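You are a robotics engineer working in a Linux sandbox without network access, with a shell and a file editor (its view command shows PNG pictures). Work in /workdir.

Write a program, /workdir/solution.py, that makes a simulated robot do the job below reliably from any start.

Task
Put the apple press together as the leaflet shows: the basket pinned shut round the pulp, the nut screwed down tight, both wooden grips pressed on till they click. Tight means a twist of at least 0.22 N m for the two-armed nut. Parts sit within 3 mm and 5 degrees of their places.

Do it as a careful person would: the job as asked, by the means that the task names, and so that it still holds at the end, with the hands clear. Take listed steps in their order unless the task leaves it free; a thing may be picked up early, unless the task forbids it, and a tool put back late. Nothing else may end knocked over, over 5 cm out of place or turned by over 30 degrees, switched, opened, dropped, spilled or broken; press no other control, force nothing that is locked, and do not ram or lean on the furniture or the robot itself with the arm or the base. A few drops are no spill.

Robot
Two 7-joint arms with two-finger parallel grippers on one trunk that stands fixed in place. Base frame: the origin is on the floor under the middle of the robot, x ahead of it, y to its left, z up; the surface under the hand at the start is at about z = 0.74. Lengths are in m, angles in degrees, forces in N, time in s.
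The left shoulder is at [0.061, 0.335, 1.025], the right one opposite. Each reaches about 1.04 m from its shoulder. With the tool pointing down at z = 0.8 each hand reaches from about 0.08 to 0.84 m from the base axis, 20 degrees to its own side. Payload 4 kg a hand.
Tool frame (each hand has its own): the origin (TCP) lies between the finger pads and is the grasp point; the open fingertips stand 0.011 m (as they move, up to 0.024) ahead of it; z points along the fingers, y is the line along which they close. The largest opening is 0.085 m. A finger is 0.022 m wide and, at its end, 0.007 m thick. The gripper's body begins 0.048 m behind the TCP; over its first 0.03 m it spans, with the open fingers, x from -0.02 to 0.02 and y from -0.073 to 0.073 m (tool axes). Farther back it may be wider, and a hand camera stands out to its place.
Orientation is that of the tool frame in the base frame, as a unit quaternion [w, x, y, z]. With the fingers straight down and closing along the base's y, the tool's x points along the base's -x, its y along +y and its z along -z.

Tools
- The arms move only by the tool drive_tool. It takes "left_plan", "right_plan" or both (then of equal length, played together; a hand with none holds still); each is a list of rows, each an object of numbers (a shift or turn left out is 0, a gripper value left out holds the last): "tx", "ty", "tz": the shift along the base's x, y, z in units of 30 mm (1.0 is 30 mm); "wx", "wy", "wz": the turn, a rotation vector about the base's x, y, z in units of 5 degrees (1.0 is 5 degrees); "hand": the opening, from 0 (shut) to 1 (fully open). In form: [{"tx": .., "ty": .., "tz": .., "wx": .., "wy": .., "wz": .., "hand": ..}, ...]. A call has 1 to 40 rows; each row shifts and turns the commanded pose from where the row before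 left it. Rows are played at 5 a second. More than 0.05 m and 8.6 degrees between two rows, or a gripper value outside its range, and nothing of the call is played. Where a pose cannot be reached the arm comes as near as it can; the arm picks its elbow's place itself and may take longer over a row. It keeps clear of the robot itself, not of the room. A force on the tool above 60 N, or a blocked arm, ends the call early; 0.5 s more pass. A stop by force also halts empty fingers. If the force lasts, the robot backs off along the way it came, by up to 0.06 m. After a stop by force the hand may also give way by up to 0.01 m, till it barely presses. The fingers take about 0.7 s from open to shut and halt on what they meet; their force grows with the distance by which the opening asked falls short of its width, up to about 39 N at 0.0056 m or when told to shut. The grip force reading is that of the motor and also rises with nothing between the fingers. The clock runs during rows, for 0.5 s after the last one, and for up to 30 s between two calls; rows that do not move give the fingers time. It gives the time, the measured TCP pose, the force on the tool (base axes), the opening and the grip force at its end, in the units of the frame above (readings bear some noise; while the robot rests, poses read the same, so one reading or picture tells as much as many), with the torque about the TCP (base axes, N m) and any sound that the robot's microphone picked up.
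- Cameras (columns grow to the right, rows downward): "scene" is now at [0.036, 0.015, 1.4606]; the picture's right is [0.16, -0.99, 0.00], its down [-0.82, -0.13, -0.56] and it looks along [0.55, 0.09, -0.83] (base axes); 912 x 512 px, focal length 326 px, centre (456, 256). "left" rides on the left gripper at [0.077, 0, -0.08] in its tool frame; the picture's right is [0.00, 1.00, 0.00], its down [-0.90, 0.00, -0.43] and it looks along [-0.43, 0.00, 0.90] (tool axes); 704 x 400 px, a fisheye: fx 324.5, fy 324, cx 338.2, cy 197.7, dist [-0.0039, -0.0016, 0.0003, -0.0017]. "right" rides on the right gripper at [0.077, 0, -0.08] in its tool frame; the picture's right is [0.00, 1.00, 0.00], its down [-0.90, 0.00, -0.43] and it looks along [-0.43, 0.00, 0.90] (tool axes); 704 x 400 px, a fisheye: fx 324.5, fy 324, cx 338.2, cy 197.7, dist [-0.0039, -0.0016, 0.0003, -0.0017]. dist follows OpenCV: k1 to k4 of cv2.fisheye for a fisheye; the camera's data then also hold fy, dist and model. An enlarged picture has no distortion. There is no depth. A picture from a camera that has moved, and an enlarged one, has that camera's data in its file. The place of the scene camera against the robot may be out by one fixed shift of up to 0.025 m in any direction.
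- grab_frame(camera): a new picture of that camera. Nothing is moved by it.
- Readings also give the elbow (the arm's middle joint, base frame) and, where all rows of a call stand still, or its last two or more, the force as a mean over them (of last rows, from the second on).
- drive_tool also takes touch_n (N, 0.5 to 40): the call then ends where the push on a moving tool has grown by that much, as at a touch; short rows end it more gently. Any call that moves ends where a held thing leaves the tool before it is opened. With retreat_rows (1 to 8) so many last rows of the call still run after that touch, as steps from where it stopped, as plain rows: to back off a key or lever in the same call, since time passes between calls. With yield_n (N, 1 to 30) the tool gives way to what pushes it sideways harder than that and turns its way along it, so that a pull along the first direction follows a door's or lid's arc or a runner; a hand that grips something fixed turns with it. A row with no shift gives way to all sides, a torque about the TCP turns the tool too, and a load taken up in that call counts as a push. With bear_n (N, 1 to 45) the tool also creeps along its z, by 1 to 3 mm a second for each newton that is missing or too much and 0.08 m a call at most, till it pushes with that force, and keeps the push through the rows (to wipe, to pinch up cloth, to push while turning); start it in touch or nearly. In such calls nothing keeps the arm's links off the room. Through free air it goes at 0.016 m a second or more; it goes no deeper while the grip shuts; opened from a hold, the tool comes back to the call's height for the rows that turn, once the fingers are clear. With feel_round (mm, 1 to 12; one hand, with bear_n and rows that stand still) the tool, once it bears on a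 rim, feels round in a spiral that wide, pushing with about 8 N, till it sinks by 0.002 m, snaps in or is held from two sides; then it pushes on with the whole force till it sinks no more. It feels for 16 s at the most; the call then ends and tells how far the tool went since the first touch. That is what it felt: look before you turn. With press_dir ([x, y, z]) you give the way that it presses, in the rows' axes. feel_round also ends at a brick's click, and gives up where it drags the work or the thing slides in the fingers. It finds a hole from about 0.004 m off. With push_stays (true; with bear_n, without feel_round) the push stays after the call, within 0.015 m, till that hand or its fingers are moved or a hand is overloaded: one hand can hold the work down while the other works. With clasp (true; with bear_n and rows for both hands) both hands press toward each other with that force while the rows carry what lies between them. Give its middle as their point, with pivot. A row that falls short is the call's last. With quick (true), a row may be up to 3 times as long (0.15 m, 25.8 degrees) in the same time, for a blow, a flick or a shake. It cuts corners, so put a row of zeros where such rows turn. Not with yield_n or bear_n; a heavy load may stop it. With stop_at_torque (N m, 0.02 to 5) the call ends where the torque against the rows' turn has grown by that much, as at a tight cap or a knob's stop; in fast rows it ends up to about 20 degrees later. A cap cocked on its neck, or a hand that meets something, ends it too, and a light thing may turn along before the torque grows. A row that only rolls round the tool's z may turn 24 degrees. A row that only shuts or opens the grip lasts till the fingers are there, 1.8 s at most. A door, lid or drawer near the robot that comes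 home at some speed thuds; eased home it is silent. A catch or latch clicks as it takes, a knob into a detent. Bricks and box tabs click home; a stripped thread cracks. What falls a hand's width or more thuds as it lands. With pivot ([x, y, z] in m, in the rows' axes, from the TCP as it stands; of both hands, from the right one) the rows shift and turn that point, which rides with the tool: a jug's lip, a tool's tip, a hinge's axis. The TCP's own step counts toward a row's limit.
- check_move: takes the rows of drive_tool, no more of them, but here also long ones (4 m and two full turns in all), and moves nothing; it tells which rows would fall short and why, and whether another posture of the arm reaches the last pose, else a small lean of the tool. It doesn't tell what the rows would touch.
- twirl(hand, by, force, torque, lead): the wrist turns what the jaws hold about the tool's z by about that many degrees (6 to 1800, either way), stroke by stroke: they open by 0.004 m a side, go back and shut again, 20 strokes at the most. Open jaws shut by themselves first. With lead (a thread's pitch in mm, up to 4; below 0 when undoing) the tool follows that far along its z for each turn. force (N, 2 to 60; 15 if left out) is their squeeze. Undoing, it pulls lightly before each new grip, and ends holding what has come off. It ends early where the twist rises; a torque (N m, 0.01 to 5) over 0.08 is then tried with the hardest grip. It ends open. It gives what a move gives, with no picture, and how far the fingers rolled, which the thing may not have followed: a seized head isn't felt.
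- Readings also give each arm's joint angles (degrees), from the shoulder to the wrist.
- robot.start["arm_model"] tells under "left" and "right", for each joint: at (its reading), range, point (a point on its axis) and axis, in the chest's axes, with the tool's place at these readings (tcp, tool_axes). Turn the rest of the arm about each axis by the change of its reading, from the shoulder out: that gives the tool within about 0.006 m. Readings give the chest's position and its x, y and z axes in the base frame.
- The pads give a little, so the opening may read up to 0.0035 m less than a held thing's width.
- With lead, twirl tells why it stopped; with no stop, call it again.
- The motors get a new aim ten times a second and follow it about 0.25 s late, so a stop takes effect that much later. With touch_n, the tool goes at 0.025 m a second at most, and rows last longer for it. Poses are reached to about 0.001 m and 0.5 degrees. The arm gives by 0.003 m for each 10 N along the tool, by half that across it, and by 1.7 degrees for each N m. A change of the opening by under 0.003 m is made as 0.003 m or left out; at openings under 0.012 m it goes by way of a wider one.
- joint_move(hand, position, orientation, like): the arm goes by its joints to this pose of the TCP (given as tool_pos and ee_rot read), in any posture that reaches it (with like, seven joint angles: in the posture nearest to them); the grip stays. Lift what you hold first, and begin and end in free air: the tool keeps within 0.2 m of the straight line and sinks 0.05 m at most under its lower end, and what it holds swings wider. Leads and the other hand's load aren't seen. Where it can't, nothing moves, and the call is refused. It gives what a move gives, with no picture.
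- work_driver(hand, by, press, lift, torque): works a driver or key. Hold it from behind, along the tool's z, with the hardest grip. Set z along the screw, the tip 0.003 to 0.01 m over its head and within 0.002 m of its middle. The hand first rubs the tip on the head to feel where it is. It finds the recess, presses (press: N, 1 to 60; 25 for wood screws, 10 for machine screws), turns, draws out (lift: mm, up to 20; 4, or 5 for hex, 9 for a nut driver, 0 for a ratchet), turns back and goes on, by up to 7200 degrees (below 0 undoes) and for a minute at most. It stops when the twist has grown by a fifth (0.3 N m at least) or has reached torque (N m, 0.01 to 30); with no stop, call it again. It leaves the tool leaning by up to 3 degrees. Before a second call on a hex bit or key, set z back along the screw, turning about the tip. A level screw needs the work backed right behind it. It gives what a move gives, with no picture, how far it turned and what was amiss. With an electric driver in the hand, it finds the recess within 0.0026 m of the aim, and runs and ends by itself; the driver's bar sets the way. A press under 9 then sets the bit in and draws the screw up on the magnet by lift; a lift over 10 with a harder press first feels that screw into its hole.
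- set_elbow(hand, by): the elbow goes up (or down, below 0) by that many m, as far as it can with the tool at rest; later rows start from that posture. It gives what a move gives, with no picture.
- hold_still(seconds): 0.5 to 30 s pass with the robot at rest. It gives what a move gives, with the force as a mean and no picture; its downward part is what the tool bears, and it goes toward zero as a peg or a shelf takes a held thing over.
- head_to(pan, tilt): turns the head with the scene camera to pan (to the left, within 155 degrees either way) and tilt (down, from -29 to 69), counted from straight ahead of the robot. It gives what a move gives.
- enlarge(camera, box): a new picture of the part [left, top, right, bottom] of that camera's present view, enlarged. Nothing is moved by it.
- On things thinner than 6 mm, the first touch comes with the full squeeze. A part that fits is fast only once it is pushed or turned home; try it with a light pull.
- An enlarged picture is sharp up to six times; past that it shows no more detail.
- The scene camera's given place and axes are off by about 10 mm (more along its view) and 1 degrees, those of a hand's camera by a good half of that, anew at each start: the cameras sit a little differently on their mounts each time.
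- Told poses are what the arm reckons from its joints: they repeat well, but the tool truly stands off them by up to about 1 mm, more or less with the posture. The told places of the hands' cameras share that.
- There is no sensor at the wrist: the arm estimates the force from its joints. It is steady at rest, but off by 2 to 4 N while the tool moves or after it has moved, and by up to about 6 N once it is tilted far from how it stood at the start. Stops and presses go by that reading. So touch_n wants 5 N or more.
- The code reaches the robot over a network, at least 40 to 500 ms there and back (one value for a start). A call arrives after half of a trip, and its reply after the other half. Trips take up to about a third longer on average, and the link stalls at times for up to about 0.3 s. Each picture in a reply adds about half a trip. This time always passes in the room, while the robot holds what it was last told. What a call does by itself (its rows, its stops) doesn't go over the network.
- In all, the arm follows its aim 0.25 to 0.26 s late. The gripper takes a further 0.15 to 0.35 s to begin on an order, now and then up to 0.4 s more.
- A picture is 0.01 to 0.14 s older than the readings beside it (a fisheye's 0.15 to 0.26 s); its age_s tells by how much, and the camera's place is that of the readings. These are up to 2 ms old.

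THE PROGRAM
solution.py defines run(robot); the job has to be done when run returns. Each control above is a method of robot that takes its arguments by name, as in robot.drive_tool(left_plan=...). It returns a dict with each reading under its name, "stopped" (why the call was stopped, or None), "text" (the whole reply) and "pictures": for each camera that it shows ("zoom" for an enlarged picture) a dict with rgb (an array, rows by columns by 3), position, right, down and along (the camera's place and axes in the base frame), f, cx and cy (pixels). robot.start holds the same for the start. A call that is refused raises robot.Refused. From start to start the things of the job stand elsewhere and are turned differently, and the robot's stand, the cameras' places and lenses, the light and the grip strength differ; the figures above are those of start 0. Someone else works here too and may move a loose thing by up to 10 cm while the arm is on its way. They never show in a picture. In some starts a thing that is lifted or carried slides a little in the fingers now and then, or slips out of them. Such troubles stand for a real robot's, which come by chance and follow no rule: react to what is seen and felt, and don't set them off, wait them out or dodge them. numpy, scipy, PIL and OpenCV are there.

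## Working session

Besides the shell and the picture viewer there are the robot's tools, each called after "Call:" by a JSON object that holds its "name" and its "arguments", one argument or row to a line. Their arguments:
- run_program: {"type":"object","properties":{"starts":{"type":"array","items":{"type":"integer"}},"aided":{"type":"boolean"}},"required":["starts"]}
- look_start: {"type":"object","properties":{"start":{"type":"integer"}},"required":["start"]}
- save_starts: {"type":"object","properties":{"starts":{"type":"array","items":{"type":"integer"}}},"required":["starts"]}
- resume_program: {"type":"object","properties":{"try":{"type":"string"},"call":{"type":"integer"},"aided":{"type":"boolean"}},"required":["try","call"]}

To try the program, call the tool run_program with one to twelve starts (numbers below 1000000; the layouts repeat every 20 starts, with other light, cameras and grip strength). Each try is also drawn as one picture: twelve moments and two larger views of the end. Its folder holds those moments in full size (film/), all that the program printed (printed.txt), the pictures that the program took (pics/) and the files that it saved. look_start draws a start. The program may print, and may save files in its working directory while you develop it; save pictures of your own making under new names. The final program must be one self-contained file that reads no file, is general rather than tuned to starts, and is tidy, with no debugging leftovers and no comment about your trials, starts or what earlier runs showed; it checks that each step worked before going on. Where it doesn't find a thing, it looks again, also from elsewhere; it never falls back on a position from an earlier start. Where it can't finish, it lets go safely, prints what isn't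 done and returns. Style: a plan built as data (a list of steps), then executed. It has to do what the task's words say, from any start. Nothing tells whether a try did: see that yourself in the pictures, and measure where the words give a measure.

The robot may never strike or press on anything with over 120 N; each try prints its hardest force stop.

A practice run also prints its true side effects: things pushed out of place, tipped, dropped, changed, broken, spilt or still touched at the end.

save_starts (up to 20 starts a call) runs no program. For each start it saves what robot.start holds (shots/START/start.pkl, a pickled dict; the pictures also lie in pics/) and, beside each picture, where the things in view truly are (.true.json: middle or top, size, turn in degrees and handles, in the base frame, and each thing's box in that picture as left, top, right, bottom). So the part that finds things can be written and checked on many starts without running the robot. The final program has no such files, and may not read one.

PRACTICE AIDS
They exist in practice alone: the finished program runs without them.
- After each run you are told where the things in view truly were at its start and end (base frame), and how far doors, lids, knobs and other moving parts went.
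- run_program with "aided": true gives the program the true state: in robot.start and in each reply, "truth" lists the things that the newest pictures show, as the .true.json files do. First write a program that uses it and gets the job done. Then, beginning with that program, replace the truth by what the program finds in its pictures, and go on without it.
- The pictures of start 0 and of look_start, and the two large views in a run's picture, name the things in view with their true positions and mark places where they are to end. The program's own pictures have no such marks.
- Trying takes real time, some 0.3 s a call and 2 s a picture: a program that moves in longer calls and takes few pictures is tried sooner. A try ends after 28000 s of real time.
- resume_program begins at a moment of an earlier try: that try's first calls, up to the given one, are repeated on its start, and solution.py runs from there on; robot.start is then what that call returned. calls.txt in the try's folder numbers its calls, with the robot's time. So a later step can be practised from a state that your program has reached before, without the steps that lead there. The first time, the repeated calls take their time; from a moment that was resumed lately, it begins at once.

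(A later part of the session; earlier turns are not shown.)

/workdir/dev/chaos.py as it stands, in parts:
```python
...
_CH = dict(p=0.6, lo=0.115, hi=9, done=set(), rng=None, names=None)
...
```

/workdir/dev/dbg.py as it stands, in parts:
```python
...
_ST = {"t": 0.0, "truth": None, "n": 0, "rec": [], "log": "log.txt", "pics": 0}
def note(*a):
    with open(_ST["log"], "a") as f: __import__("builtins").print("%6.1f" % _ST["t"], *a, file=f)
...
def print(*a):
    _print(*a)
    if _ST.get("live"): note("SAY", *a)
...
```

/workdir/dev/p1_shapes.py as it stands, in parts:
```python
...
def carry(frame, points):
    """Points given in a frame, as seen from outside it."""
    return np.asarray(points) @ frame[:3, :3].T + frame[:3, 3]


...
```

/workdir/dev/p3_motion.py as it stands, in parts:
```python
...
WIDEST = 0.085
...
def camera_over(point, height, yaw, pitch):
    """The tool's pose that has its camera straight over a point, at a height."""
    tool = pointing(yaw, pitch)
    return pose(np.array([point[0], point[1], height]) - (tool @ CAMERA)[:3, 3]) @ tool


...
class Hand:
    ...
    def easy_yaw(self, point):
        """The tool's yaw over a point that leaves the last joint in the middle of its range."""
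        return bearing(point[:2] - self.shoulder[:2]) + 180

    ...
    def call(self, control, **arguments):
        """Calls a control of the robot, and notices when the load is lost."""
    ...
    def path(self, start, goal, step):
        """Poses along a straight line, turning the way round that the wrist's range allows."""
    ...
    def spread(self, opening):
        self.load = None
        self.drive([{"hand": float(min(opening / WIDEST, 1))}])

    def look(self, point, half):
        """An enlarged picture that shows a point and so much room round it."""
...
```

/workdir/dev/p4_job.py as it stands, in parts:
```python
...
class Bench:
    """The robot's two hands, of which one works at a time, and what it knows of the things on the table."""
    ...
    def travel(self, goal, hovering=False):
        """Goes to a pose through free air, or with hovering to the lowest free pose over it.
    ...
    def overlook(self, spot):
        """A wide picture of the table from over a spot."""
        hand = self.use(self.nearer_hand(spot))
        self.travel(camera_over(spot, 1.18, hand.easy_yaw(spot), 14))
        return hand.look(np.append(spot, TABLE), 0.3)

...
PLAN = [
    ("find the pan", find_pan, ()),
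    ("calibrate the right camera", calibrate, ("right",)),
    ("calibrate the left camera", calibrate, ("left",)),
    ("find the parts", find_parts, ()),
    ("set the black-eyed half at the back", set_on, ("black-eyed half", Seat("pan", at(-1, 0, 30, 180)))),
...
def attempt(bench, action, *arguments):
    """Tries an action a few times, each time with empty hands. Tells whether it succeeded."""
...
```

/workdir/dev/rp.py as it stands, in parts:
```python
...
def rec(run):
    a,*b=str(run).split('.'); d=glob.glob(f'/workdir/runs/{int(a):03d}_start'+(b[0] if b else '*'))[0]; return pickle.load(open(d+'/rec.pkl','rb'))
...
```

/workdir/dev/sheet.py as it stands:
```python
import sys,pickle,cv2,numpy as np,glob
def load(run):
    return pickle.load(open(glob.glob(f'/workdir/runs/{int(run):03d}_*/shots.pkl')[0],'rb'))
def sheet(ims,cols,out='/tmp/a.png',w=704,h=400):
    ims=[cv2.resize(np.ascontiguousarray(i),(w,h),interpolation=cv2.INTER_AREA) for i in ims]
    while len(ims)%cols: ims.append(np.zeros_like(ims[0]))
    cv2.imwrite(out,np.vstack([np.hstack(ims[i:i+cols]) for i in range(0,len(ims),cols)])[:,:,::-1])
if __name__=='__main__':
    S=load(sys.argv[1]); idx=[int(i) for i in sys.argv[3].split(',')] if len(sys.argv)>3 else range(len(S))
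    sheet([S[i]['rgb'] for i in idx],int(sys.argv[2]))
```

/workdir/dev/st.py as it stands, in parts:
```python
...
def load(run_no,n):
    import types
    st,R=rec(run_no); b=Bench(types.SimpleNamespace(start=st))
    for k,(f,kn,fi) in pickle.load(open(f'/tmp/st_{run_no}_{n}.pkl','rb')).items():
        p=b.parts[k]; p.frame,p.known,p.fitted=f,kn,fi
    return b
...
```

```bash
cd /workdir/dev && cat build.sh dbg.py chaos.py lg.sh rp.py st.py off.py t11.py t10.py; ls ../runs | tail -40
```

```text
cd /workdir/dev; cat p1_shapes.py p2_vision.py p3_motion.py p4_job.py "$@" dbg.py > ../solution.py; python -c "exec(open('../solution.py').read()); print('ok', CAMERA)"


# ===== development wrapper =====
import pickle as _pk, time as _tm, traceback as _tb, os as _os
np.set_printoptions(precision=2, suppress=True, linewidth=220)
_ST = {"t": 0.0, "truth": None, "n": 0, "rec": [], "log": "log.txt", "pics": 0}
def note(*a):
    with open(_ST["log"], "a") as f: __import__("builtins").print("%6.1f" % _ST["t"], *a, file=f)
def _truth_frame(t):
    n=t['name']; c=np.array([*t['centre'][:2],t['foot_top_z'][0]]); y=t['yaw']
    if 'pan' in n: return 'PAN',pose(c+.0131*toward(y+90),Z*(y-90))
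    if 'half' in n: return ('BLACK_HALF' if 'black' in n else 'RED_HALF'),pose(c-.028*toward(y+90),Z*(y+90))
    for k,s in (('holder','HOLDER'),('brass','PIN'),('disc','DISC'),('spacer','SPACER'),('washer','WASHER'),('nut','NUT'),('grip','GRIP'),('leaflet','LEAFLET')):
        if k in n: return s,pose(c,Z*(y+90*(s=='LEAFLET')))
    return None,None
def _watch(r):
    seen = _ST.setdefault("seen", [])
    for t in r["truth"]:
        c = np.array(t["centre"]); same = [u for u in seen if u["name"] == t["name"]]
        near = min(same, key=lambda u: np.linalg.norm(c - u["centre"]), default=None)
        if near and np.linalg.norm(c - near["centre"]) < .004 and abs(near["tilt"] - t["tilt"]) < 4: continue
        held = any(h + "_tool_pos" in r and r[h + "_grasp_force"] > 8 and np.linalg.norm(c - r[h + "_tool_pos"]) < .075 for h in ("left", "right"))
        if held or "left_tool_pos" not in r: continue
        if _ST["n"] > 40: note("      TRUTH", t["name"], np.round(c * 1000), "tilt", t["tilt"], "yaw", t["yaw"], "foot", t["foot_top_z"][0])
        seen.append(t)
class _Spy:
    def __init__(s, robot): s._r = robot; s.start = robot.start; s.Refused = getattr(robot, "Refused", RuntimeError)
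    def __getattr__(s, name):
        def f(**k):
            r = getattr(s._r, name)(**k); _ST["n"] += 1; _ST["t"] = r.get("time_s", _ST["t"])
            if r.get("truth"): _ST["truth"] = r["truth"]; _watch(r)
            q = dict(r); q["pictures"] = {c: {**p, "rgb": cv2.imencode(".png", p["rgb"], [cv2.IMWRITE_PNG_COMPRESSION, 1])[1]} for c, p in (r.get("pictures") or {}).items()}
            _ST["rec"].append((name, k, q))
            h = k.get("hand") or k.get("camera") or ("left" if "left_plan" in k else "right")
            extra = [l[:150] for l in r["text"].split("\n") if l and not l.startswith(("left_", "right_", "chest", "head", "time_s", "left joints", "right joints"))]
            if name == "enlarge": return r
            if h + "_tool_pos" not in r: note("#%d" % _ST["n"], name, extra); return r
            w, x, y, z = r[h + "_ee_rot"]; T = pose(r[h + "_tool_pos"], Rotation.from_quat([x, y, z, w]).as_rotvec(degrees=True)); l, yw = lean_and_yaw(T)
            o = {a: b for a, b in k.items() if not a.endswith("_plan") and a != "hand"}
            note("    #%d" % _ST["n"], name[:5], h[0], np.round(T[:3, 3] * 1000, 1), "yaw %.1f lean %.1f" % (yw, np.linalg.norm(l)), "F", r[h + "_ft_force"], "w", r[h + "_grip_width"], "j7", r[h + "_joint angles"][6], o or "", extra or "")
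            return r
        return f
_refine = refine
def refine(views, shape, start, *a, **k):
    t0 = _tm.time(); fit = _refine(views, shape, start, *a, **k)
    nm = [n for n, s in globals().items() if s is shape and n.isupper()]; nm = nm[0] if nm else "?"; out = ""
    c = [(t, _truth_frame(t)[1]) for t in _ST["truth"] or [] if _truth_frame(t)[0] == nm]
    if c:
        t, T = min(c, key=lambda x: np.linalg.norm(x[1][:3, 3] - fit.frame[:3, 3]))
        out = "| true-err %s yaw %.1f truetilt %s" % (np.round((fit.frame[:3, 3] - T[:3, 3]) * 1000, 1), wrap(bearing(fit.frame[:3, 0]) - bearing(T[:3, 0])), t["tilt"])
    note("  fit #%d" % _ST["n"], nm, "q %.2f" % fit.quality, np.round(fit.frame[:3, 3] * 1000, 1), "yaw %.1f tilt %.1f" % (bearing(fit.frame[:3, 0]), tilt(fit.frame)), "d", np.round((fit.frame[:3, 3] - start[:3, 3]) * 1000, 1), out)
    if "hook" in _ST: _ST["hook"](views, shape, start, fit, a, k)
    return fit
_print = __import__("builtins").print
def print(*a):
    _print(*a)
    if _ST.get("live"): note("SAY", *a)
def _wrap(cls, name, show):
    f = getattr(cls, name)
    def g(s, *a, **k):
        t0 = _tm.process_time(); r = f(s, *a, **k); note("  >", name, *show(s, a, k, r), "cpu %.1f" % (_tm.process_time() - t0)); return r
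    setattr(cls, name, g)
def _acc(s, a, k, r):
    view, part, fit = a
    n = [len(visible_edges(view, part.shape, fit.frame, 300, b).points) for b in ([view.fingers, *s.scenery(part)], ())]
    return part.name, r, "q %.2f" % fit.quality, "score %.2f" % contrast(view, part.shape, fit.frame, grid(), .7 * part.kind.margin * MM)[0], "share %.2f" % (n[0] / max(n[1], 1)), "tilt %.0f" % tilt(fit.frame)
_wrap(Bench, "accept", _acc)
_wrap(Bench, "sits", lambda s, a, k, r: (a[0].name, r, (inverse(s.seat_pose(a[1])) @ a[0].frame)[:3, 3] * 1000, "tilt %.1f" % tilt(a[0].frame)))
_wrap(Bench, "see_load", lambda s, a, k, r: (r, inverse(s.hand.hold)[:3, 3] * 1000))
_wrap(Bench, "plan", lambda s, a, k, r: (a[0].name, r and (r[0].side, "pitch %.0f" % (180 - tilt(r[1].tool)), "wrist %.0f" % r[0].wrist(a[0].frame @ r[1].tool), "strain %.2f" % r[0].strain(a[0].frame @ r[1].tool))))
_attempt = attempt
def attempt(bench, action, *a):
    def f(bench, *a):
        note("STEP", action.__name__, a[:1], bench.setbacks, "call", _ST["n"])
        _ST.setdefault("states", []).append(dict(n=_ST["n"], step=[i for i, s in enumerate(PLAN) if s[1] is action and s[2][:1] == a[:1]], parts={k: (p.frame, p.known, p.fitted) for k, p in bench.parts.items()}, mounts={k: h.mount for k, h in bench.hands.items()}, tables={k: h.table for k, h in bench.hands.items()}, hand=bench.hand and bench.hand.side))
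        return action(bench, *a)
    return _attempt(bench, f, *a)
_run = run
def run(robot):
    _ST["live"] = True
    try: _run(_Spy(robot))
    except Exception: note(_tb.format_exc()); _print(_tb.format_exc())
    finally:
        if "hook" not in _ST: _pk.dump((dict(robot.start), _ST["rec"]), open("rec.pkl", "wb")); _pk.dump(_ST.get("states"), open("states.pkl", "wb"))


# ===== dev: forced drops =====
_CH = dict(p=0.6, lo=0.115, hi=9, done=set(), rng=None, names=None)
_lower0, _drive0 = Bench.lower, Hand.drive
def _lower(s, seat):
    h, name = s.hand, s.hand.load.name
    if _CH["rng"] is None: _CH["rng"] = np.random.default_rng(int(h.robot.start["pictures"]["scene"]["rgb"].sum()) + _CH.get("seed", 0))
    if name not in _CH["done"] and (not _CH["names"] or name in _CH["names"]) and _CH["rng"].random() < _CH["p"]: _CH["armed"] = s
    _CH["done"].add(name)
    try: _lower0(s, seat)
    finally: _CH["armed"] = None
def _drive(h, rows, **o):
    b = _CH.get("armed")
    if b and h.load:
        _CH["armed"] = None
        P = h.load.middle + np.cumsum([[r.get(k, 0) * .03 for k in ("tx", "ty", "tz")] for r in rows], 0)
        d = np.linalg.norm(P[:, :2] - b.pan.frame[:2, 3], axis=1) - (0.04 if "half" in h.load.name and _CH["lo"] > .1 else 0)
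        ok = [i for i in range(len(rows) - 2) if _CH["lo"] < d[min(i + 2, len(d) - 1)] < _CH["hi"]]
        if ok:
            k = int(_CH["rng"].choice(ok)); rows = [dict(r) for r in (rows + [{"tx": 0.}] * 6)[:min(k + 7, 40)]]
            rows[k]["hand"] = float((h.opening + .007) / WIDEST); rows[min(k + 4, len(rows) - 1)]["hand"] = 0.
            note("CHAOS", h.load.name, "row", k, np.round(P[k + 2] * 1000), "r %.0f" % (d[k + 2] * 1000))
            part = h.load; _drive0(h, rows); h.load = None; part.known = False
            raise Trouble("the %s was dropped" % part.name)
    return _drive0(h, rows, **o)
Bench.lower, Hand.drive = _lower, _drive
# lg.sh RUN START [width]: log without plain moves
grep -v "^ *[0-9.]*     #[0-9]* drive.*j7 [-0-9.]*  *$" /workdir/runs/$(printf %03d $1)_start$2/log.txt | sed 's/np.float32//g; s/the force on the tool changed by as much as was asked.*/TOUCH/; s/stopped in row//; s/true-err/E/; s/truetilt/tt/' | cut -c1-${3:-200}
# offline helpers on a recorded run
import glob,pickle,sys,os,time
src=''.join(open('/workdir/dev/'+f).read() for f in ('p1_shapes.py','p2_vision.py','p3_motion.py','p4_job.py','dbg.py'))
exec(src)
from sheet import sheet
_ST['log']='/tmp/replay.txt'
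def rec(run):
    a,*b=str(run).split('.'); d=glob.glob(f'/workdir/runs/{int(a):03d}_start'+(b[0] if b else '*'))[0]; return pickle.load(open(d+'/rec.pkl','rb'))
def dec(r):
    r=dict(r); r['pictures']={c:{**p,'rgb':cv2.imdecode(p['rgb'],1)} for c,p in r['pictures'].items()}; return r
def overlay(v,items,up=1,blockers=()):
    im=cv2.resize(v.lens['rgb'],None,fx=up,fy=up,interpolation=cv2.INTER_CUBIC)
    im=(255*(im/255.)**.75).astype(np.uint8)
    for s,T,*col in items:
        e=visible_edges(v,s,T,3000,[v.fingers,*blockers] if v.fingers else [])
        for (x,y),r in zip(v.project(carry(T,e.points)),e.rim): cv2.circle(im,(int((x+.5)*up),int((y+.5)*up)),1,col[0] if col else (0,255,255) if r else (255,255,0),-1)
    return im
class Stop(BaseException): pass
class Fake:
    Refused=RuntimeError
    def __init__(s,run,until=10**9): s.start,s.rec=rec(run); s.i=0; s.until=until
    def __getattr__(s,name):
        def f(**k):
            if s.i>=min(len(s.rec),s.until): raise Stop('end')
            n,kk,r=s.rec[s.i]; s.i+=1
            if n!=name: raise Stop(f'diverged at {s.i}: {n} vs {name}')
            return dec(r)
        return f
def replay(run_no,until=10**9):
    F=[]; open(_ST['log'],'w'); _ST.update(n=0,rec=[],hook=lambda views,shape,start,fit,a,k:F.append(dict(n=_ST['n'],views=views,shape=shape,start=start,fit=fit,a=a,k=k,truth=_ST['truth'])))
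    try: run(Fake(run_no,until))
    except Stop as e: print(e)
    return F
def show(F,ns,cols=3,w=640):
    ims=[]
    for n in ns:
        L=[f for f in F if f['n']==n]; by={}
        for f in L:
            if id(f['shape']) not in by or f['fit'].quality>by[id(f['shape'])]['fit'].quality: by[id(f['shape'])]=f
        v=L[0]['views'][-1]; im=overlay(v,[])
        for f in by.values():
            e=visible_edges(v,f['shape'],f['fit'].frame,3000,[v.fingers,*f['k'].get('blockers',())])
            for (x,y),r in zip(v.project(carry(f['fit'].frame,e.points)),e.rim): cv2.circle(im,(int(x+.5),int(y+.5)),1,(0,255,255) if r else (255,255,0),-1)
        cv2.putText(im,str(n),(10,30),0,1,(255,255,255),2); ims.append(im)
    if os.path.exists('/tmp/a.png'): os.remove('/tmp/a.png')
    sheet(ims,cols,w=w,h=w)
from rp import *
import rp
def state_at(run_no,n):
    "replays a run up to call n and gives the bench"
    keep={}; B=Bench.__init__
    def init(s,r): B(s,r); keep['b']=s
    Bench.__init__=init
    try: F=replay(run_no,n)
    finally: Bench.__init__=B
    b=keep['b']
    for h in b.hands.values(): h.robot=None; h.readings.pop('pictures',None)
    return b
def save(run_no,n):
    b=state_at(run_no,n)
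    pickle.dump({k:(p.frame,p.known,p.fitted) for k,p in b.parts.items()},open(f'/tmp/st_{run_no}_{n}.pkl','wb'))
def load(run_no,n):
    import types
    st,R=rec(run_no); b=Bench(types.SimpleNamespace(start=st))
    for k,(f,kn,fi) in pickle.load(open(f'/tmp/st_{run_no}_{n}.pkl','rb')).items():
        p=b.parts[k]; p.frame,p.known,p.fitted=f,kn,fi
    return b
if __name__=='__main__': save(sys.argv[1],int(sys.argv[2]))
from rp import *
from rp import _truth_frame,_ST
import json,types
def bench_at(s):
    st=pickle.load(open(f'/workdir/shots/{s}/start.pkl','rb'))
    b=Bench(types.SimpleNamespace(start=st))
    T={}
    for f in glob.glob(f'/workdir/shots/{s}/**/*.true.json',recursive=True):
        j=json.load(open(f)); j=j if isinstance(j,list) else j.get('things',j)
        for t in j: T[(t['name'],tuple(t['centre']))]=t
    for t in T.values():
        n,F=_truth_frame(t)
        if n:
            p=next((p for p in b.parts.values() if p.shape is globals()[n] and not p.known),None)
            if p: p.frame,p.known=F,True
    return b
SETS=[(a[0],a[1]) for t,f,a in PLAN if f is set_on]
def seat_it(b,name,seat,yaw=0):
    p=b.parts[name]; p.frame=b.seat_pose(seat); p.known=p.fitted=True
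    if name=='nut': p.frame=b.pan.frame@at(0,0,160,yaw)
from off import *
import sys
rng=np.random.default_rng(0)
for target in sys.argv[1:]:
  for fi in range(len(KINDS[target].falls)):
    out=[]
    for s in range(0,20,1):
        b=bench_at(s)
        for name,seat in SETS:
            if name==target: break
            seat_it(b,name,seat,s*37)
        p=b.parts[name]; room=Room(b.scenery(p))
        while True:
            k=rng.random(); xy=p.middle[:2]*k+b.pan.frame[:2,3]*(1-k)+rng.normal(0,.04,2)
            F=pose((*xy,0),rng.uniform(0,360)*Z)@p.kind.falls[fi][0]
            if room.gaps(carry(F,p.shape.cloud),.02).min()>.003 and apart(pose((*xy,0)),b.pan.frame)>.1: break
        p.frame=F; t0=time.time(); r=''
        for _ in range(3):
            c=b.plan(p,p.kind.grasps,b.seat_goals(p,seat))
            if c: r+='D%s%.0f'%(c[0].side[0],180-tilt(c[1].tool)); break
            G=b.table_goals(p); c=b.plan(p,[*p.kind.grasps,*p.kind.aids],G)
            if not c: r+='NONE'; break
            h,g=c; room=Room(b.scenery(p)); p.frame=min(G,key=lambda x:x[1]+b.cost(h,room,x[0],g,LEAVING))[0]; r+='a%.0f>%.0f,'%(180-tilt(g.tool),tilt(p.frame))
        out.append('%s(r%.0f %.0fs)'%(r,apart(pose((*xy,0)),b.pan.frame)*1000,time.time()-t0))
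    print(target,fi,' '.join(out))
from off import *
print(len(hand_shape(30).cloud))
for s in range(0,20):
    b=bench_at(s); out=[]
    for name,seat in SETS:
        p=b.parts[name]
        if p.known:
            t0=time.time(); c=b.plan(p,p.kind.grasps,b.seat_goals(p,seat))
            if not c: out.append(name[-6:]+':NONE')
            else:
                h,g=c; room=Room(b.scenery(p)); c1=b.cost(h,room,p.frame,g,TAKING); c2=min(b.cost(h,room,G,g,LEAVING) for G,_ in b.seat_goals(p,seat))
                out.append('%s%.0f %.1f/%.1f'%(h.side[0],180-tilt(g.tool),c1,c2))
        else: out.append('?')
        seat_it(b,name,seat,s*37)
    print(s,' | '.join(out))
013_start11
013_start12
013_start13
013_start2
013_start3
013_start4
013_start5
013_start6
013_start7
013_start8
013_start9
014_start2
015_start2
016_start12
016_start7
017_start1
017_start14
017_start15
017_start16
017_start17
017_start18
017_start19
017_start2
017_start3
017_start4
017_start5
017_start7
018_start20
018_start21
018_start22
018_start23
018_start24
018_start25
018_start26
018_start28
018_start29
018_start30
018_start31
018_start33
019_start24
```

```bash
cd /workdir/runs && for s in 20 21 22 23 24 25 26 28 29 30 31 33; do echo "== $s"; grep -h "CHAOS\|SAY" 018_start$s/log.txt | cut -c1-150 | uniq -c -f1 | head -24; done
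```

```text
== 20
      1  135.5 CHAOS black-eyed half row 2 [584. 286. 817.] r 143
      1  138.2 SAY Setback: the black-eyed half slipped out of the fingers.
      1  213.4 CHAOS red-eyed half row 2 [422. 274. 805.] r 155
      1  216.0 SAY Setback: the red-eyed half slipped out of the fingers.
      1  300.8 CHAOS first pin row 1 [458. 462. 821.] r 358
      1  303.3 SAY Setback: the first pin slipped out of the fingers.
      1  361.7 CHAOS second pin row 10 [568. 316. 821.] r 209
      1  366.0 SAY Setback: the second pin slipped out of the fingers.
      1  561.8 CHAOS washer row 8 [449. -60. 780.] r 189
      1  566.2 SAY Setback: the washer slipped out of the fingers.
      1  977.7 CHAOS first grip row 22 [492. -12. 983.] r 129
      1  984.3 SAY Setback: the first grip slipped out of the fingers.
      1 1106.7 SAY The press is put together.
== 21
      1  156.6 CHAOS black-eyed half row 8 [540. 225. 890.] r 126
      1  160.5 SAY Setback: the black-eyed half slipped out of the fingers.
      1  241.6 CHAOS red-eyed half row 7 [383. 259. 879.] r 143
      1  245.4 SAY Setback: the red-eyed half slipped out of the fingers.
      5  273.0 SAY Setback: the right arm was stopped on its way.
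      1  289.8 SAY Not done: set the red-eyed half at the spout; pin one side of the basket; pin the other side of the basket; lay the disc on the pulp; put o
== 22
      1  268.9 CHAOS first pin row 10 [457. 301. 821.] r 200
      1  273.5 SAY Setback: the first pin slipped out of the fingers.
      1  359.1 CHAOS second pin row 17 [454. 223. 894.] r 123
      1  365.3 SAY Setback: the second pin slipped out of the fingers.
      5  374.8 SAY Setback: the fingers can't get at the second pin.
      1  418.1 SAY Not done: pin the other side of the basket; lay the disc on the pulp; put on the first spacer; put on the second spacer; put on the washer;
== 23
      1  140.4 CHAOS black-eyed half row 5 [535. 273. 873.] r 137
      1  143.8 SAY Setback: the black-eyed half slipped out of the fingers.
      4  148.1 SAY Setback: the fingers can't get at the black-eyed half.
      1  369.1 SAY Setback: the black-eyed half is nowhere to be seen.
      1  384.1 SAY Not done: set the black-eyed half at the back; set the red-eyed half at the spout; pin one side of the basket; pin the other side of the ba
== 24
      1  280.1 CHAOS second pin row 0 [503. 490. 822.] r 397
      1  282.5 SAY Setback: the second pin slipped out of the fingers.
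      1  351.7 CHAOS disc row 8 [586. -72. 922.] r 175
      1  355.7 SAY Setback: the disc slipped out of the fingers.
      1  380.9 SAY Setback: the fingers missed the disc.
     10  419.8 SAY Setback: the left arm was stopped on its way.
      1  434.2 SAY Not done: lay the disc on the pulp; put on the first spacer; put on the second spacer; put on the washer; set the nut on the thread; screw 
== 25
      1  117.7 CHAOS black-eyed half row 4 [577. 257. 875.] r 138
      1  120.9 SAY Setback: the black-eyed half slipped out of the fingers.
      5  125.2 SAY Setback: the fingers can't get at the black-eyed half.
      1  219.7 SAY Not done: set the black-eyed half at the back; set the red-eyed half at the spout; pin one side of the basket; pin the other side of the ba
== 26
      1  260.2 CHAOS second pin row 0 [416. 501. 827.] r 438
      1  262.4 SAY Setback: the second pin slipped out of the fingers.
      1  325.5 CHAOS disc row 2 [ 553. -100.  819.] r 191
      1  328.4 SAY Setback: the disc slipped out of the fingers.
      1  391.3 CHAOS first spacer row 6 [ 438. -113.  874.] r 178
      1  395.4 SAY Setback: the first spacer slipped out of the fingers.
      5  406.0 SAY Setback: the first spacer isn't where it was.
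      1  460.1 SAY Not done: put on the first spacer; put on the second spacer; put on the washer; set the nut on the thread; screw the nut down tight; set th
== 28
      1  123.5 SAY Setback: the black-eyed half isn't where it was.
      1  162.3 CHAOS black-eyed half row 0 [619. 246. 823.] r 145
      1  164.8 SAY Setback: the black-eyed half slipped out of the fingers.
      1  295.6 CHAOS first pin row 8 [528. 358. 827.] r 240
      1  299.6 SAY Setback: the first pin slipped out of the fingers.
      5  387.2 SAY Setback: the first pin is nowhere to be seen.
      1  756.2 SAY Not done: pin one side of the basket; pin the other side of the basket; lay the disc on the pulp; put on the first spacer; put on the secon
== 29
      1  143.9 CHAOS black-eyed half row 0 [590. 316. 806.] r 204
      1  146.4 SAY Setback: the black-eyed half slipped out of the fingers.
      1  227.8 CHAOS red-eyed half row 1 [409. 288. 804.] r 172
      1  230.5 SAY Setback: the red-eyed half slipped out of the fingers.
      1  325.7 CHAOS first pin row 16 [571. 254. 877.] r 179
      1  331.3 SAY Setback: the first pin slipped out of the fingers.
      1  446.5 CHAOS second pin row 15 [449. 270. 861.] r 181
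      1  451.9 SAY Setback: the second pin slipped out of the fingers.
      5  509.8 SAY Setback: the right arm was stopped on its way.
      1  526.1 SAY Not done: pin the other side of the basket; lay the disc on the pulp; put on the first spacer; put on the second spacer; put on the washer;
== 30
      1   34.5 SAY Setback: the pictures of the right camera don't agree on the pan.
      1  166.0 CHAOS black-eyed half row 0 [517. 317. 822.] r 152
      1  168.5 SAY Setback: the black-eyed half slipped out of the fingers.
      1  341.1 CHAOS second pin row 11 [406. 346. 861.] r 195
      1  345.6 SAY Setback: the second pin slipped out of the fingers.
      1  497.8 CHAOS disc row 1 [545. -88. 785.] r 269
      1  500.5 SAY Setback: the disc slipped out of the fingers.
      1  647.2 CHAOS washer row 7 [434. -96. 780.] r 247
      1  651.0 SAY Setback: the washer slipped out of the fingers.
      1 1077.2 CHAOS first grip row 12 [470. -37. 800.] r 194
      1 1081.9 SAY Setback: the first grip slipped out of the fingers.
      1 1230.5 CHAOS second grip row 17 [500. -36. 846.] r 203
      1 1236.2 SAY Setback: the second grip slipped out of the fingers.
      1 1306.4 SAY The press is put together.
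== 31
      1  139.6 CHAOS black-eyed half row 6 [543. 265. 876.] r 133
      1  143.4 SAY Setback: the black-eyed half slipped out of the fingers.
      3  322.0 SAY Setback: the black-eyed half is nowhere to be seen.
      2  768.8 SAY Setback: the fingers can't get at the black-eyed half.
      1  824.5 SAY Not done: set the black-eyed half at the back; set the red-eyed half at the spout; pin one side of the basket; pin the other side of the ba
== 33
      1  128.1 CHAOS black-eyed half row 2 [548. 286. 821.] r 159
      1  130.7 SAY Setback: the black-eyed half slipped out of the fingers.
      1  240.4 CHAOS first pin row 1 [647. 464. 821.] r 390
      1  242.9 SAY Setback: the first pin slipped out of the fingers.
      1  393.8 CHAOS first spacer row 5 [385.  -7. 888.] r 185
      1  397.0 SAY Setback: the first spacer slipped out of the fingers.
      1  472.2 CHAOS second spacer row 9 [442. -63. 893.] r 182
      1  476.1 SAY Setback: the second spacer slipped out of the fingers.
      1  543.4 CHAOS washer row 15 [465. -77. 945.] r 183
      1  548.7 SAY Setback: the washer slipped out of the fingers.
      1  950.7 CHAOS first grip row 21 [576. -33. 983.] r 125
      1  957.1 SAY Setback: the first grip slipped out of the fingers.
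      4  964.2 SAY Setback: the fingers can't get at the first grip.
      1 1132.2 SAY The press is put together.
```

```bash
cd /workdir/runs && for d in 013_* 017_*; do echo "== $d: $(grep -h "SAY" $d/log.txt | grep -v "put together" | cut -c1-120 | sed 's/SAY Setback://' | tr '\n' ';' | cut -c1-400)"; done; cat ../dev/ends.py; cat ../dev/e4.py
```

```text
== 013_start10: 
== 013_start11: 
== 013_start12: 
== 013_start13: 
== 013_start2: 
== 013_start3: 
== 013_start4: 
== 013_start5: 
== 013_start6: 
== 013_start7: 
== 013_start8: 
== 013_start9: 
== 017_start1: 
== 017_start14:  282.5  the disc slipped out of the fingers.;
== 017_start15: 
== 017_start16: 
== 017_start17:  193.4  the first pin slipped out of the fingers.; 803.0  the first grip slipped out of the fingers.; 806.6  the fingers can't get at the first grip.; 811.0  the fingers can't get at the first grip.; 815.2  the fingers can't get at the first grip.; 819.8  the fingers can't get at the first grip.; 823.7  the fingers can't get at the first grip.; 829.2 SAY Not done: set the first grip on its stud; p
== 017_start18:  405.7  the washer slipped out of the fingers.;
== 017_start19: 
== 017_start2: 
== 017_start3: 
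== 017_start4:  231.1  the second pin slipped out of the fingers.; 239.2  the fingers can't get at the second pin.; 245.2  the fingers can't get at the second pin.; 250.3  the fingers can't get at the second pin.; 255.2  the fingers can't get at the second pin.; 260.6  the fingers can't get at the second pin.; 268.2 SAY Not done: pin the other side of the basket; lay the disc on the pulp; put on the first spacer
== 017_start5: 
== 017_start7:  248.4  the second pin slipped out of the fingers.; 436.0  the washer slipped out of the fingers.;
from rp import *
# ends.py RUN.START:call ...  -> the pictures taken at (or last before) those calls
ims=[]
for a in sys.argv[1:]:
    run,n=a.split(':'); st,R=rec(run); n=min(int(n),len(R))
    while R[n-1][0]!='enlarge': n-=1
    im=dec(R[n-1][2])['pictures']['zoom']['rgb']; im=(255*(im/255.)**.75).astype(np.uint8).copy()
    cv2.putText(im,f'{run}:{n}',(10,40),0,1.2,(255,255,255),2); ims.append(im)
if os.path.exists('/tmp/a.png'): os.remove('/tmp/a.png')
sheet(ims,4,w=400,h=400)

def run(robot):
    b = Bench(robot); L, R = b.hands["left"], b.hands["right"]
    def show(tag, h): print(tag, h.side, np.round(h.tool[:3, 3] * 1000), h.readings[h.side + "_joint angles"], h.readings[h.side + "_elbow"])
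    b.use(L); show("start", L); show("start", R)
    r = L.call("set_elbow", hand="left", by=-0.06); show("elbow", L)
    for rep in range(2):
        for spot in ((.5, .1), (.35, .25), (.45, .3), (.36, .52), (.62, .5)):
            b.travel(camera_over(spot, 1.18, L.easy_yaw(spot), 14)); show("over", L)
        b.travel(pose((.45, .3, .9)) @ pointing(150)); show("low", L)
        b.park(); show("park", L)
    def check(h, goals):
        P = [h.tool]
        for g in goals: P += h.path(P[-1], g, .2)[1:]
        rows = [drive_row(*p) for p in pairwise(P)]
        r = robot.check_move(**{h.side + "_plan": rows[:40]}); print(len(rows), {k: v for k, v in r.items() if k not in ("truth",)})
    check(L, [pose((.45, .3, .9)) @ pointing(150)])
    check(R, [pose((.424, .3, .88)) @ pointing(180, 58)])
    check(R, [pose((.2, .15, .9)) @ pointing(-20, 37)])
    j = L.readings["left_joint angles"]; x, y, z, w = map(float, Rotation.from_matrix(L.tool[:3, :3]).as_quat())
    for like in ([wrap(j[0] + 180), -j[1], wrap(j[2] + 180), *j[3:]], j):
        try:
            r = L.call("joint_move", hand="left", position=L.tool[:3, 3].tolist(), orientation=[w, x, y, z], like=like); show("jm", L); print(r["time_s"], r["text"][:300])
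        except Trouble as e: print(e)
```

```bash
cd /workdir/dev && cat t13.py t15.py | head -80; grep -l "slipped" ../runs/*/printed.txt | tr '\n' ' '
```

```text
from rp import *
from rp import _truth_frame,_ST
import types
def views_of(run,ns):
    st,R=rec(run); B=Bench(types.SimpleNamespace(start=st)); V=[]
    for i,(name,k,r) in enumerate(R[:max(ns)]):
        B.hands['left'].readings.update(r)
        if r.get('truth'): _ST['truth']=r['truth']
        if i+1 in ns:
            h=B.hands[k['camera']]; p=dec(r)['pictures']['zoom']
            V.append(View(p,np.eye(4),table_colour(p['rgb'],h.table),(hand_shape(round(h.opening/MM),False),h.tool)))
    return V
if __name__=='__main__':
  for ns in ([6,8,10,12],[74,76,78,80]):
    V=views_of('16.7',ns); T=[_truth_frame(t)[1] for t in _ST['truth'] if 'pan' in t['name']][0]
    S=locate_pan(V,T,.03); print(S[:3,3]-T[:3,3],[np.round((search(v,PAN,[T],grid(.03,.003),.006)[0][1]-T)[:2,3]*1000) for v in V])
    for st in (S,T):
      for reach in (6,12,20):
        f=refine(V,PAN,st,(10,10,.3,0,0,3),reach=reach*MM,mount_spread=(6,6,12,1,1,1))
        print(reach,'%.2f'%f.quality,(f.frame-T)[:3,3]*1000,f.change[:3,3]*1000,Rotation.from_matrix(f.change[:3,:3]).as_rotvec(degrees=True))
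    if ns[0]==6:
        f=refine(V,PAN,S,(10,10,.3,0,0,3),reach=12*MM,mount_spread=(6,6,12,1,1,1)); ims=[]
        for v in V:
            w=copy(v); w.mount=f.change; ims.append(overlay(w,[(PAN,f.frame)]))
        sheet(ims,2,w=600,h=600)
from off import *
for s in range(20):
    b=bench_at(s); out=[]
    for side in ('right','left'):
        h=b.hands[side]; middle=carry(b.pan.frame,.08*Z); yaw=h.easy_yaw(middle); room=Room(b.scenery())
        for turn in (-100,-40,40,100):
            tool=pose(turn=15*toward(yaw+90))@pointing(yaw+turn); T=camera_on(middle,.27,tool); C=room.clear(T,h.body,.03)
            out.append('%.1f/%.0f+%.0f'%(h.strain(C),T[2,3]*1000,(C-T)[2,3]*1000))
    print(s,b.pan.frame[:2,3],*out)
print(T[:3,2],toward(yaw+180))
../runs/016_start12/printed.txt ../runs/017_start14/printed.txt ../runs/017_start17/printed.txt ../runs/017_start18/printed.txt ../runs/017_start4/printed.txt ../runs/017_start7/printed.txt ../runs/018_start20/printed.txt ../runs/018_start21/printed.txt ../runs/018_start22/printed.txt ../runs/018_start23/printed.txt ../runs/018_start24/printed.txt ../runs/018_start25/printed.txt ../runs/018_start26/printed.txt ../runs/018_start28/printed.txt ../runs/018_start29/printed.txt ../runs/018_start30/printed.txt ../runs/018_start31/printed.txt ../runs/018_start33/printed.txt 
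```

```bash
cd /workdir/runs; for d in 013_*; do echo "$d: $(cat $d/printed.txt | tr '\n' ' ' | cut -c1-300)"; done; cd ../dev; cat > t18.py <<'E'
# real slips: where along the carry, and carry lengths
from rp import *
import re
for d in sorted(glob.glob('/workdir/runs/0*_start*')):
    n=int(os.path.basename(d)[:3])
    if n in (18,) or n<int(sys.argv[1]) or not os.path.exists(d+'/rec.pkl'): continue
    st,R=pickle.load(open(d+'/rec.pkl','rb')); last=dict(st); held={}; k=0
    pan=None
    for i,(name,a,r) in enumerate(R):
        for t in r.get('truth') or []:
            if 'pan' in t['name']: pan=np.array(t['centre'][:2])
        if 'left_tool_pos' not in r: continue
        for h in ('left','right'):
            p=np.array(r[h+'_tool_pos']); q=np.array(last[h+'_tool_pos'])
            if h in held:
                rows=a.get(h+'_plan') or []
                held[h]['len']+=np.linalg.norm(p-q) if len(rows)<3 else min(sum(.03*np.linalg.norm([x.get(c,0) for c in('tx','ty','tz')]) for x in rows),1e9 if not r['stopped'] else np.linalg.norm(p-q)*1.3)
                if 'left the tool' in r['text'] or (r[h+'_grip_width']<.003):
                    print(os.path.basename(d),'#',i+1,'carry',k,'w %.0f'%(held[h]['w']*1000),'len %.0f'%(held[h]['len']*1000),'net %.0f'%(np.linalg.norm(p-held[h]['p'])*1000),'dt %.1f'%(r['time_s']-held[h]['t']),'z %.0f'%(p[2]*1000),'r %.0f'%(np.linalg.norm(p[:2]-pan)*1000 if pan is not None else -1),'|',r['stopped'])
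                    del held[h]
                elif r[h+'_grasp_force']<5: del held[h]
            elif r[h+'_grasp_force']>15 and r[h+'_grip_width']>.004: held[h]=dict(len=0,p=p,t=r['time_s'],w=r[h+'_grip_width']); k+=1
        last=r
E
python t18.py 8
```

```text
013_start10: 
013_start11: 
013_start12: 
013_start13: 
013_start2: 
013_start3: 
013_start4: 
013_start5: 
013_start6: 
013_start7: 
013_start8: 
013_start9: 
013_start12 # 141 carry 3 w 14 len 349 net 250 dt 6.0 z 900 r 91 | stopped in row 8 (left hand): the held thing left the tool; the commanded pose is now the measured one
013_start13 # 288 carry 11 w 23 len 582 net 355 dt 7.7 z 999 r 73 | stopped in row 9 (right hand): the held thing left the tool; the commanded pose is now the measured one
013_start4 # 122 carry 4 w 15 len 360 net 258 dt 5.1 z 897 r 152 | stopped in row 8 (left hand): the held thing left the tool; the commanded pose is now the measured one
013_start6 # 79 carry 2 w 10 len 197 net 164 dt 4.4 z 994 r 259 | stopped in row 5 (left hand): the held thing left the tool; the commanded pose is now the measured one
013_start8 # 216 carry 9 w 30 len 204 net 203 dt 4.6 z 970 r 305 | stopped in row 6 (right hand): the held thing left the tool; the commanded pose is now the measured one
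016_start12 # 197 carry 7 w 49 len 144 net 114 dt 5.9 z 876 r 136 | stopped in row 10 (right hand): the held thing left the tool; the commanded pose is now the measured one
016_start7 # 429 carry 12 w 37 len 0 net 1 dt 0.7 z 927 r 15 | stopped in row 2 (left hand): the held thing left the tool; the commanded pose is now the measured one
017_start14 # 139 carry 5 w 40 len 221 net 173 dt 5.0 z 948 r 178 | stopped in row 11 (right hand): the held thing left the tool; the commanded pose is now the measured one
017_start14 # 343 carry 11 w 36 len 0 net 1 dt 0.8 z 927 r 14 | stopped in row 2 (right hand): the held thing left the tool; the commanded pose is now the measured one
017_start17 # 99 carry 3 w 15 len 302 net 225 dt 5.5 z 867 r 185 | stopped in row 14 (left hand): the held thing left the tool; the commanded pose is now the measured one
017_start17 # 356 carry 11 w 22 len 112 net 78 dt 4.0 z 799 r 252 | stopped in row 6 (right hand): the held thing left the tool; the commanded pose is now the measured one
017_start18 # 209 carry 8 w 36 len 152 net 107 dt 4.4 z 785 r 224 | stopped in row 8 (right hand): the held thing left the tool; the commanded pose is now the measured one
017_start18 # 356 carry 11 w 41 len 0 net 1 dt 0.9 z 927 r 12 | stopped in row 3 (left hand): the held thing left the tool; the commanded pose is now the measured one
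017_start4 # 120 carry 4 w 15 len 448 net 342 dt 7.5 z 927 r 99 | stopped in row 22 (left hand): the held thing left the tool; the commanded pose is now the measured one
017_start7 # 122 carry 4 w 15 len 309 net 232 dt 6.1 z 898 r 187 | stopped in row 17 (left hand): the held thing left the tool; the commanded pose is now the measured one
017_start7 # 215 carry 9 w 37 len 15 net 15 dt 1.9 z 779 r 349 | stopped in row 6 (right hand): the held thing left the tool; the commanded pose is now the measured one
```

```bash
cd /workdir/dev && python - <<'E'
import pickle
for s in range(20):
    st=pickle.load(open(f'/workdir/shots/{s}/start.pkl','rb')); print(s,st['left_tool_pos'],end='; ')
E
cat > e5.py <<'E'

# ===== dev: where do parts land that fall over the press =====
_G = {GROUPS}
_set_on0 = set_on
def set_on(bench, name, seat):
    try: _set_on0(bench, name, seat)
    except Trouble as t:
        if "slipped" not in str(t) and "dropped" not in str(t): raise
        h = bench.hand; h.spread(WIDEST); h.call("hold_still", seconds=2)
        note("LOST", name, "call", _ST["n"])
        v = bench.overlook(bench.pan.frame[:2, 3]); h = bench.hand; h.spread(WIDEST); note("PIC over", _ST["n"] - 1)
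        middle = carry(bench.pan.frame, 0.08 * Z); yaw = h.easy_yaw(middle)
        for turn in (-90, 0, 90):
            bench.travel(camera_over(middle, 1.11, yaw + turn, 20)); h.look(middle, .15); note("PIC", _ST["n"])
def run(robot):
    g = min(_G, key=lambda k: np.linalg.norm(np.array(k) - robot.start["left_tool_pos"])); g = _G[g]
    names, last = {"A": (["first pin", "second pin", "disc"], 9), "B": (["first spacer", "second spacer", "washer", "nut"], 13), "C": (["first grip", "second grip"], 17), "D": (["black-eyed half", "red-eyed half"], 6)}[g]
    _CH.update(p=1, lo=0.025, hi=0.105, names=names)
    bench = Bench(robot)
    for title, f, a in PLAN[:last]:
        if f in (screw_down, press_home): continue
        if not attempt(bench, set_on if f is _set_on0 else f, *a): break
E
python - <<'E'
import pickle
G={}
for s,g in zip(range(1,13),"AAAABBBBCCCD"):
    G[tuple(pickle.load(open(f'/workdir/shots/{s}/start.pkl','rb'))['left_tool_pos'])]=g
t=open('/workdir/dev/e5.py').read().replace('{GROUPS}',repr(G)); open('/workdir/dev/e5.py','w').write(t)
E
sh build.sh chaos.py e5.py
```

```text
0 [0.4297, 0.163, 1.1251]; 1 [0.4132, 0.2001, 1.1087]; 2 [0.4278, 0.17, 1.0685]; 3 [0.515, 0.1712, 1.0285]; 4 [0.4234, 0.1789, 1.0887]; 5 [0.4318, 0.1573, 1.1031]; 6 [0.4244, 0.1765, 1.0654]; 7 [0.4409, 0.1314, 1.0468]; 8 [0.4374, 0.1432, 1.0766]; 9 [0.5185, 0.1662, 1.0315]; 10 [0.4229, 0.181, 1.1225]; 11 [0.438, 0.14, 1.1168]; 12 [0.4969, 0.2215, 1.0313]; 13 [0.423, 0.1807, 1.0839]; 14 [0.4271, 0.1702, 1.1204]; 15 [0.4403, 0.1331, 1.1243]; 16 [0.4919, 0.2314, 1.0306]; 17 [0.4897, 0.2378, 1.0477]; 18 [0.4913, 0.2305, 1.0241]; 19 [0.4443, 0.1198, 1.127]; ok [[ 0.   -0.9  -0.43  0.08]
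 [ 1.    0.    0.    0.  ]
 [ 0.   -0.43  0.9  -0.08]
 [ 0.    0.    0.    1.  ]]
```

```bash
cd /workdir/dev && sed -i 's/^        _CH\["armed"\] = None$/        _CH["armed"] = b if len(rows) == 40 else None/' chaos.py && grep -n 'armed' chaos.py && sh build.sh chaos.py e5.py
```

```text
9:    if name not in _CH["done"] and (not _CH["names"] or name in _CH["names"]) and _CH["rng"].random() < _CH["p"]: _CH["armed"] = s
12:    finally: _CH["armed"] = None
14:    b = _CH.get("armed")
16:        _CH["armed"] = b if len(rows) == 40 else None
ok [[ 0.   -0.9  -0.43  0.08]
 [ 1.    0.    0.    0.  ]
 [ 0.   -0.43  0.9  -0.08]
 [ 0.    0.    0.    1.  ]]
```

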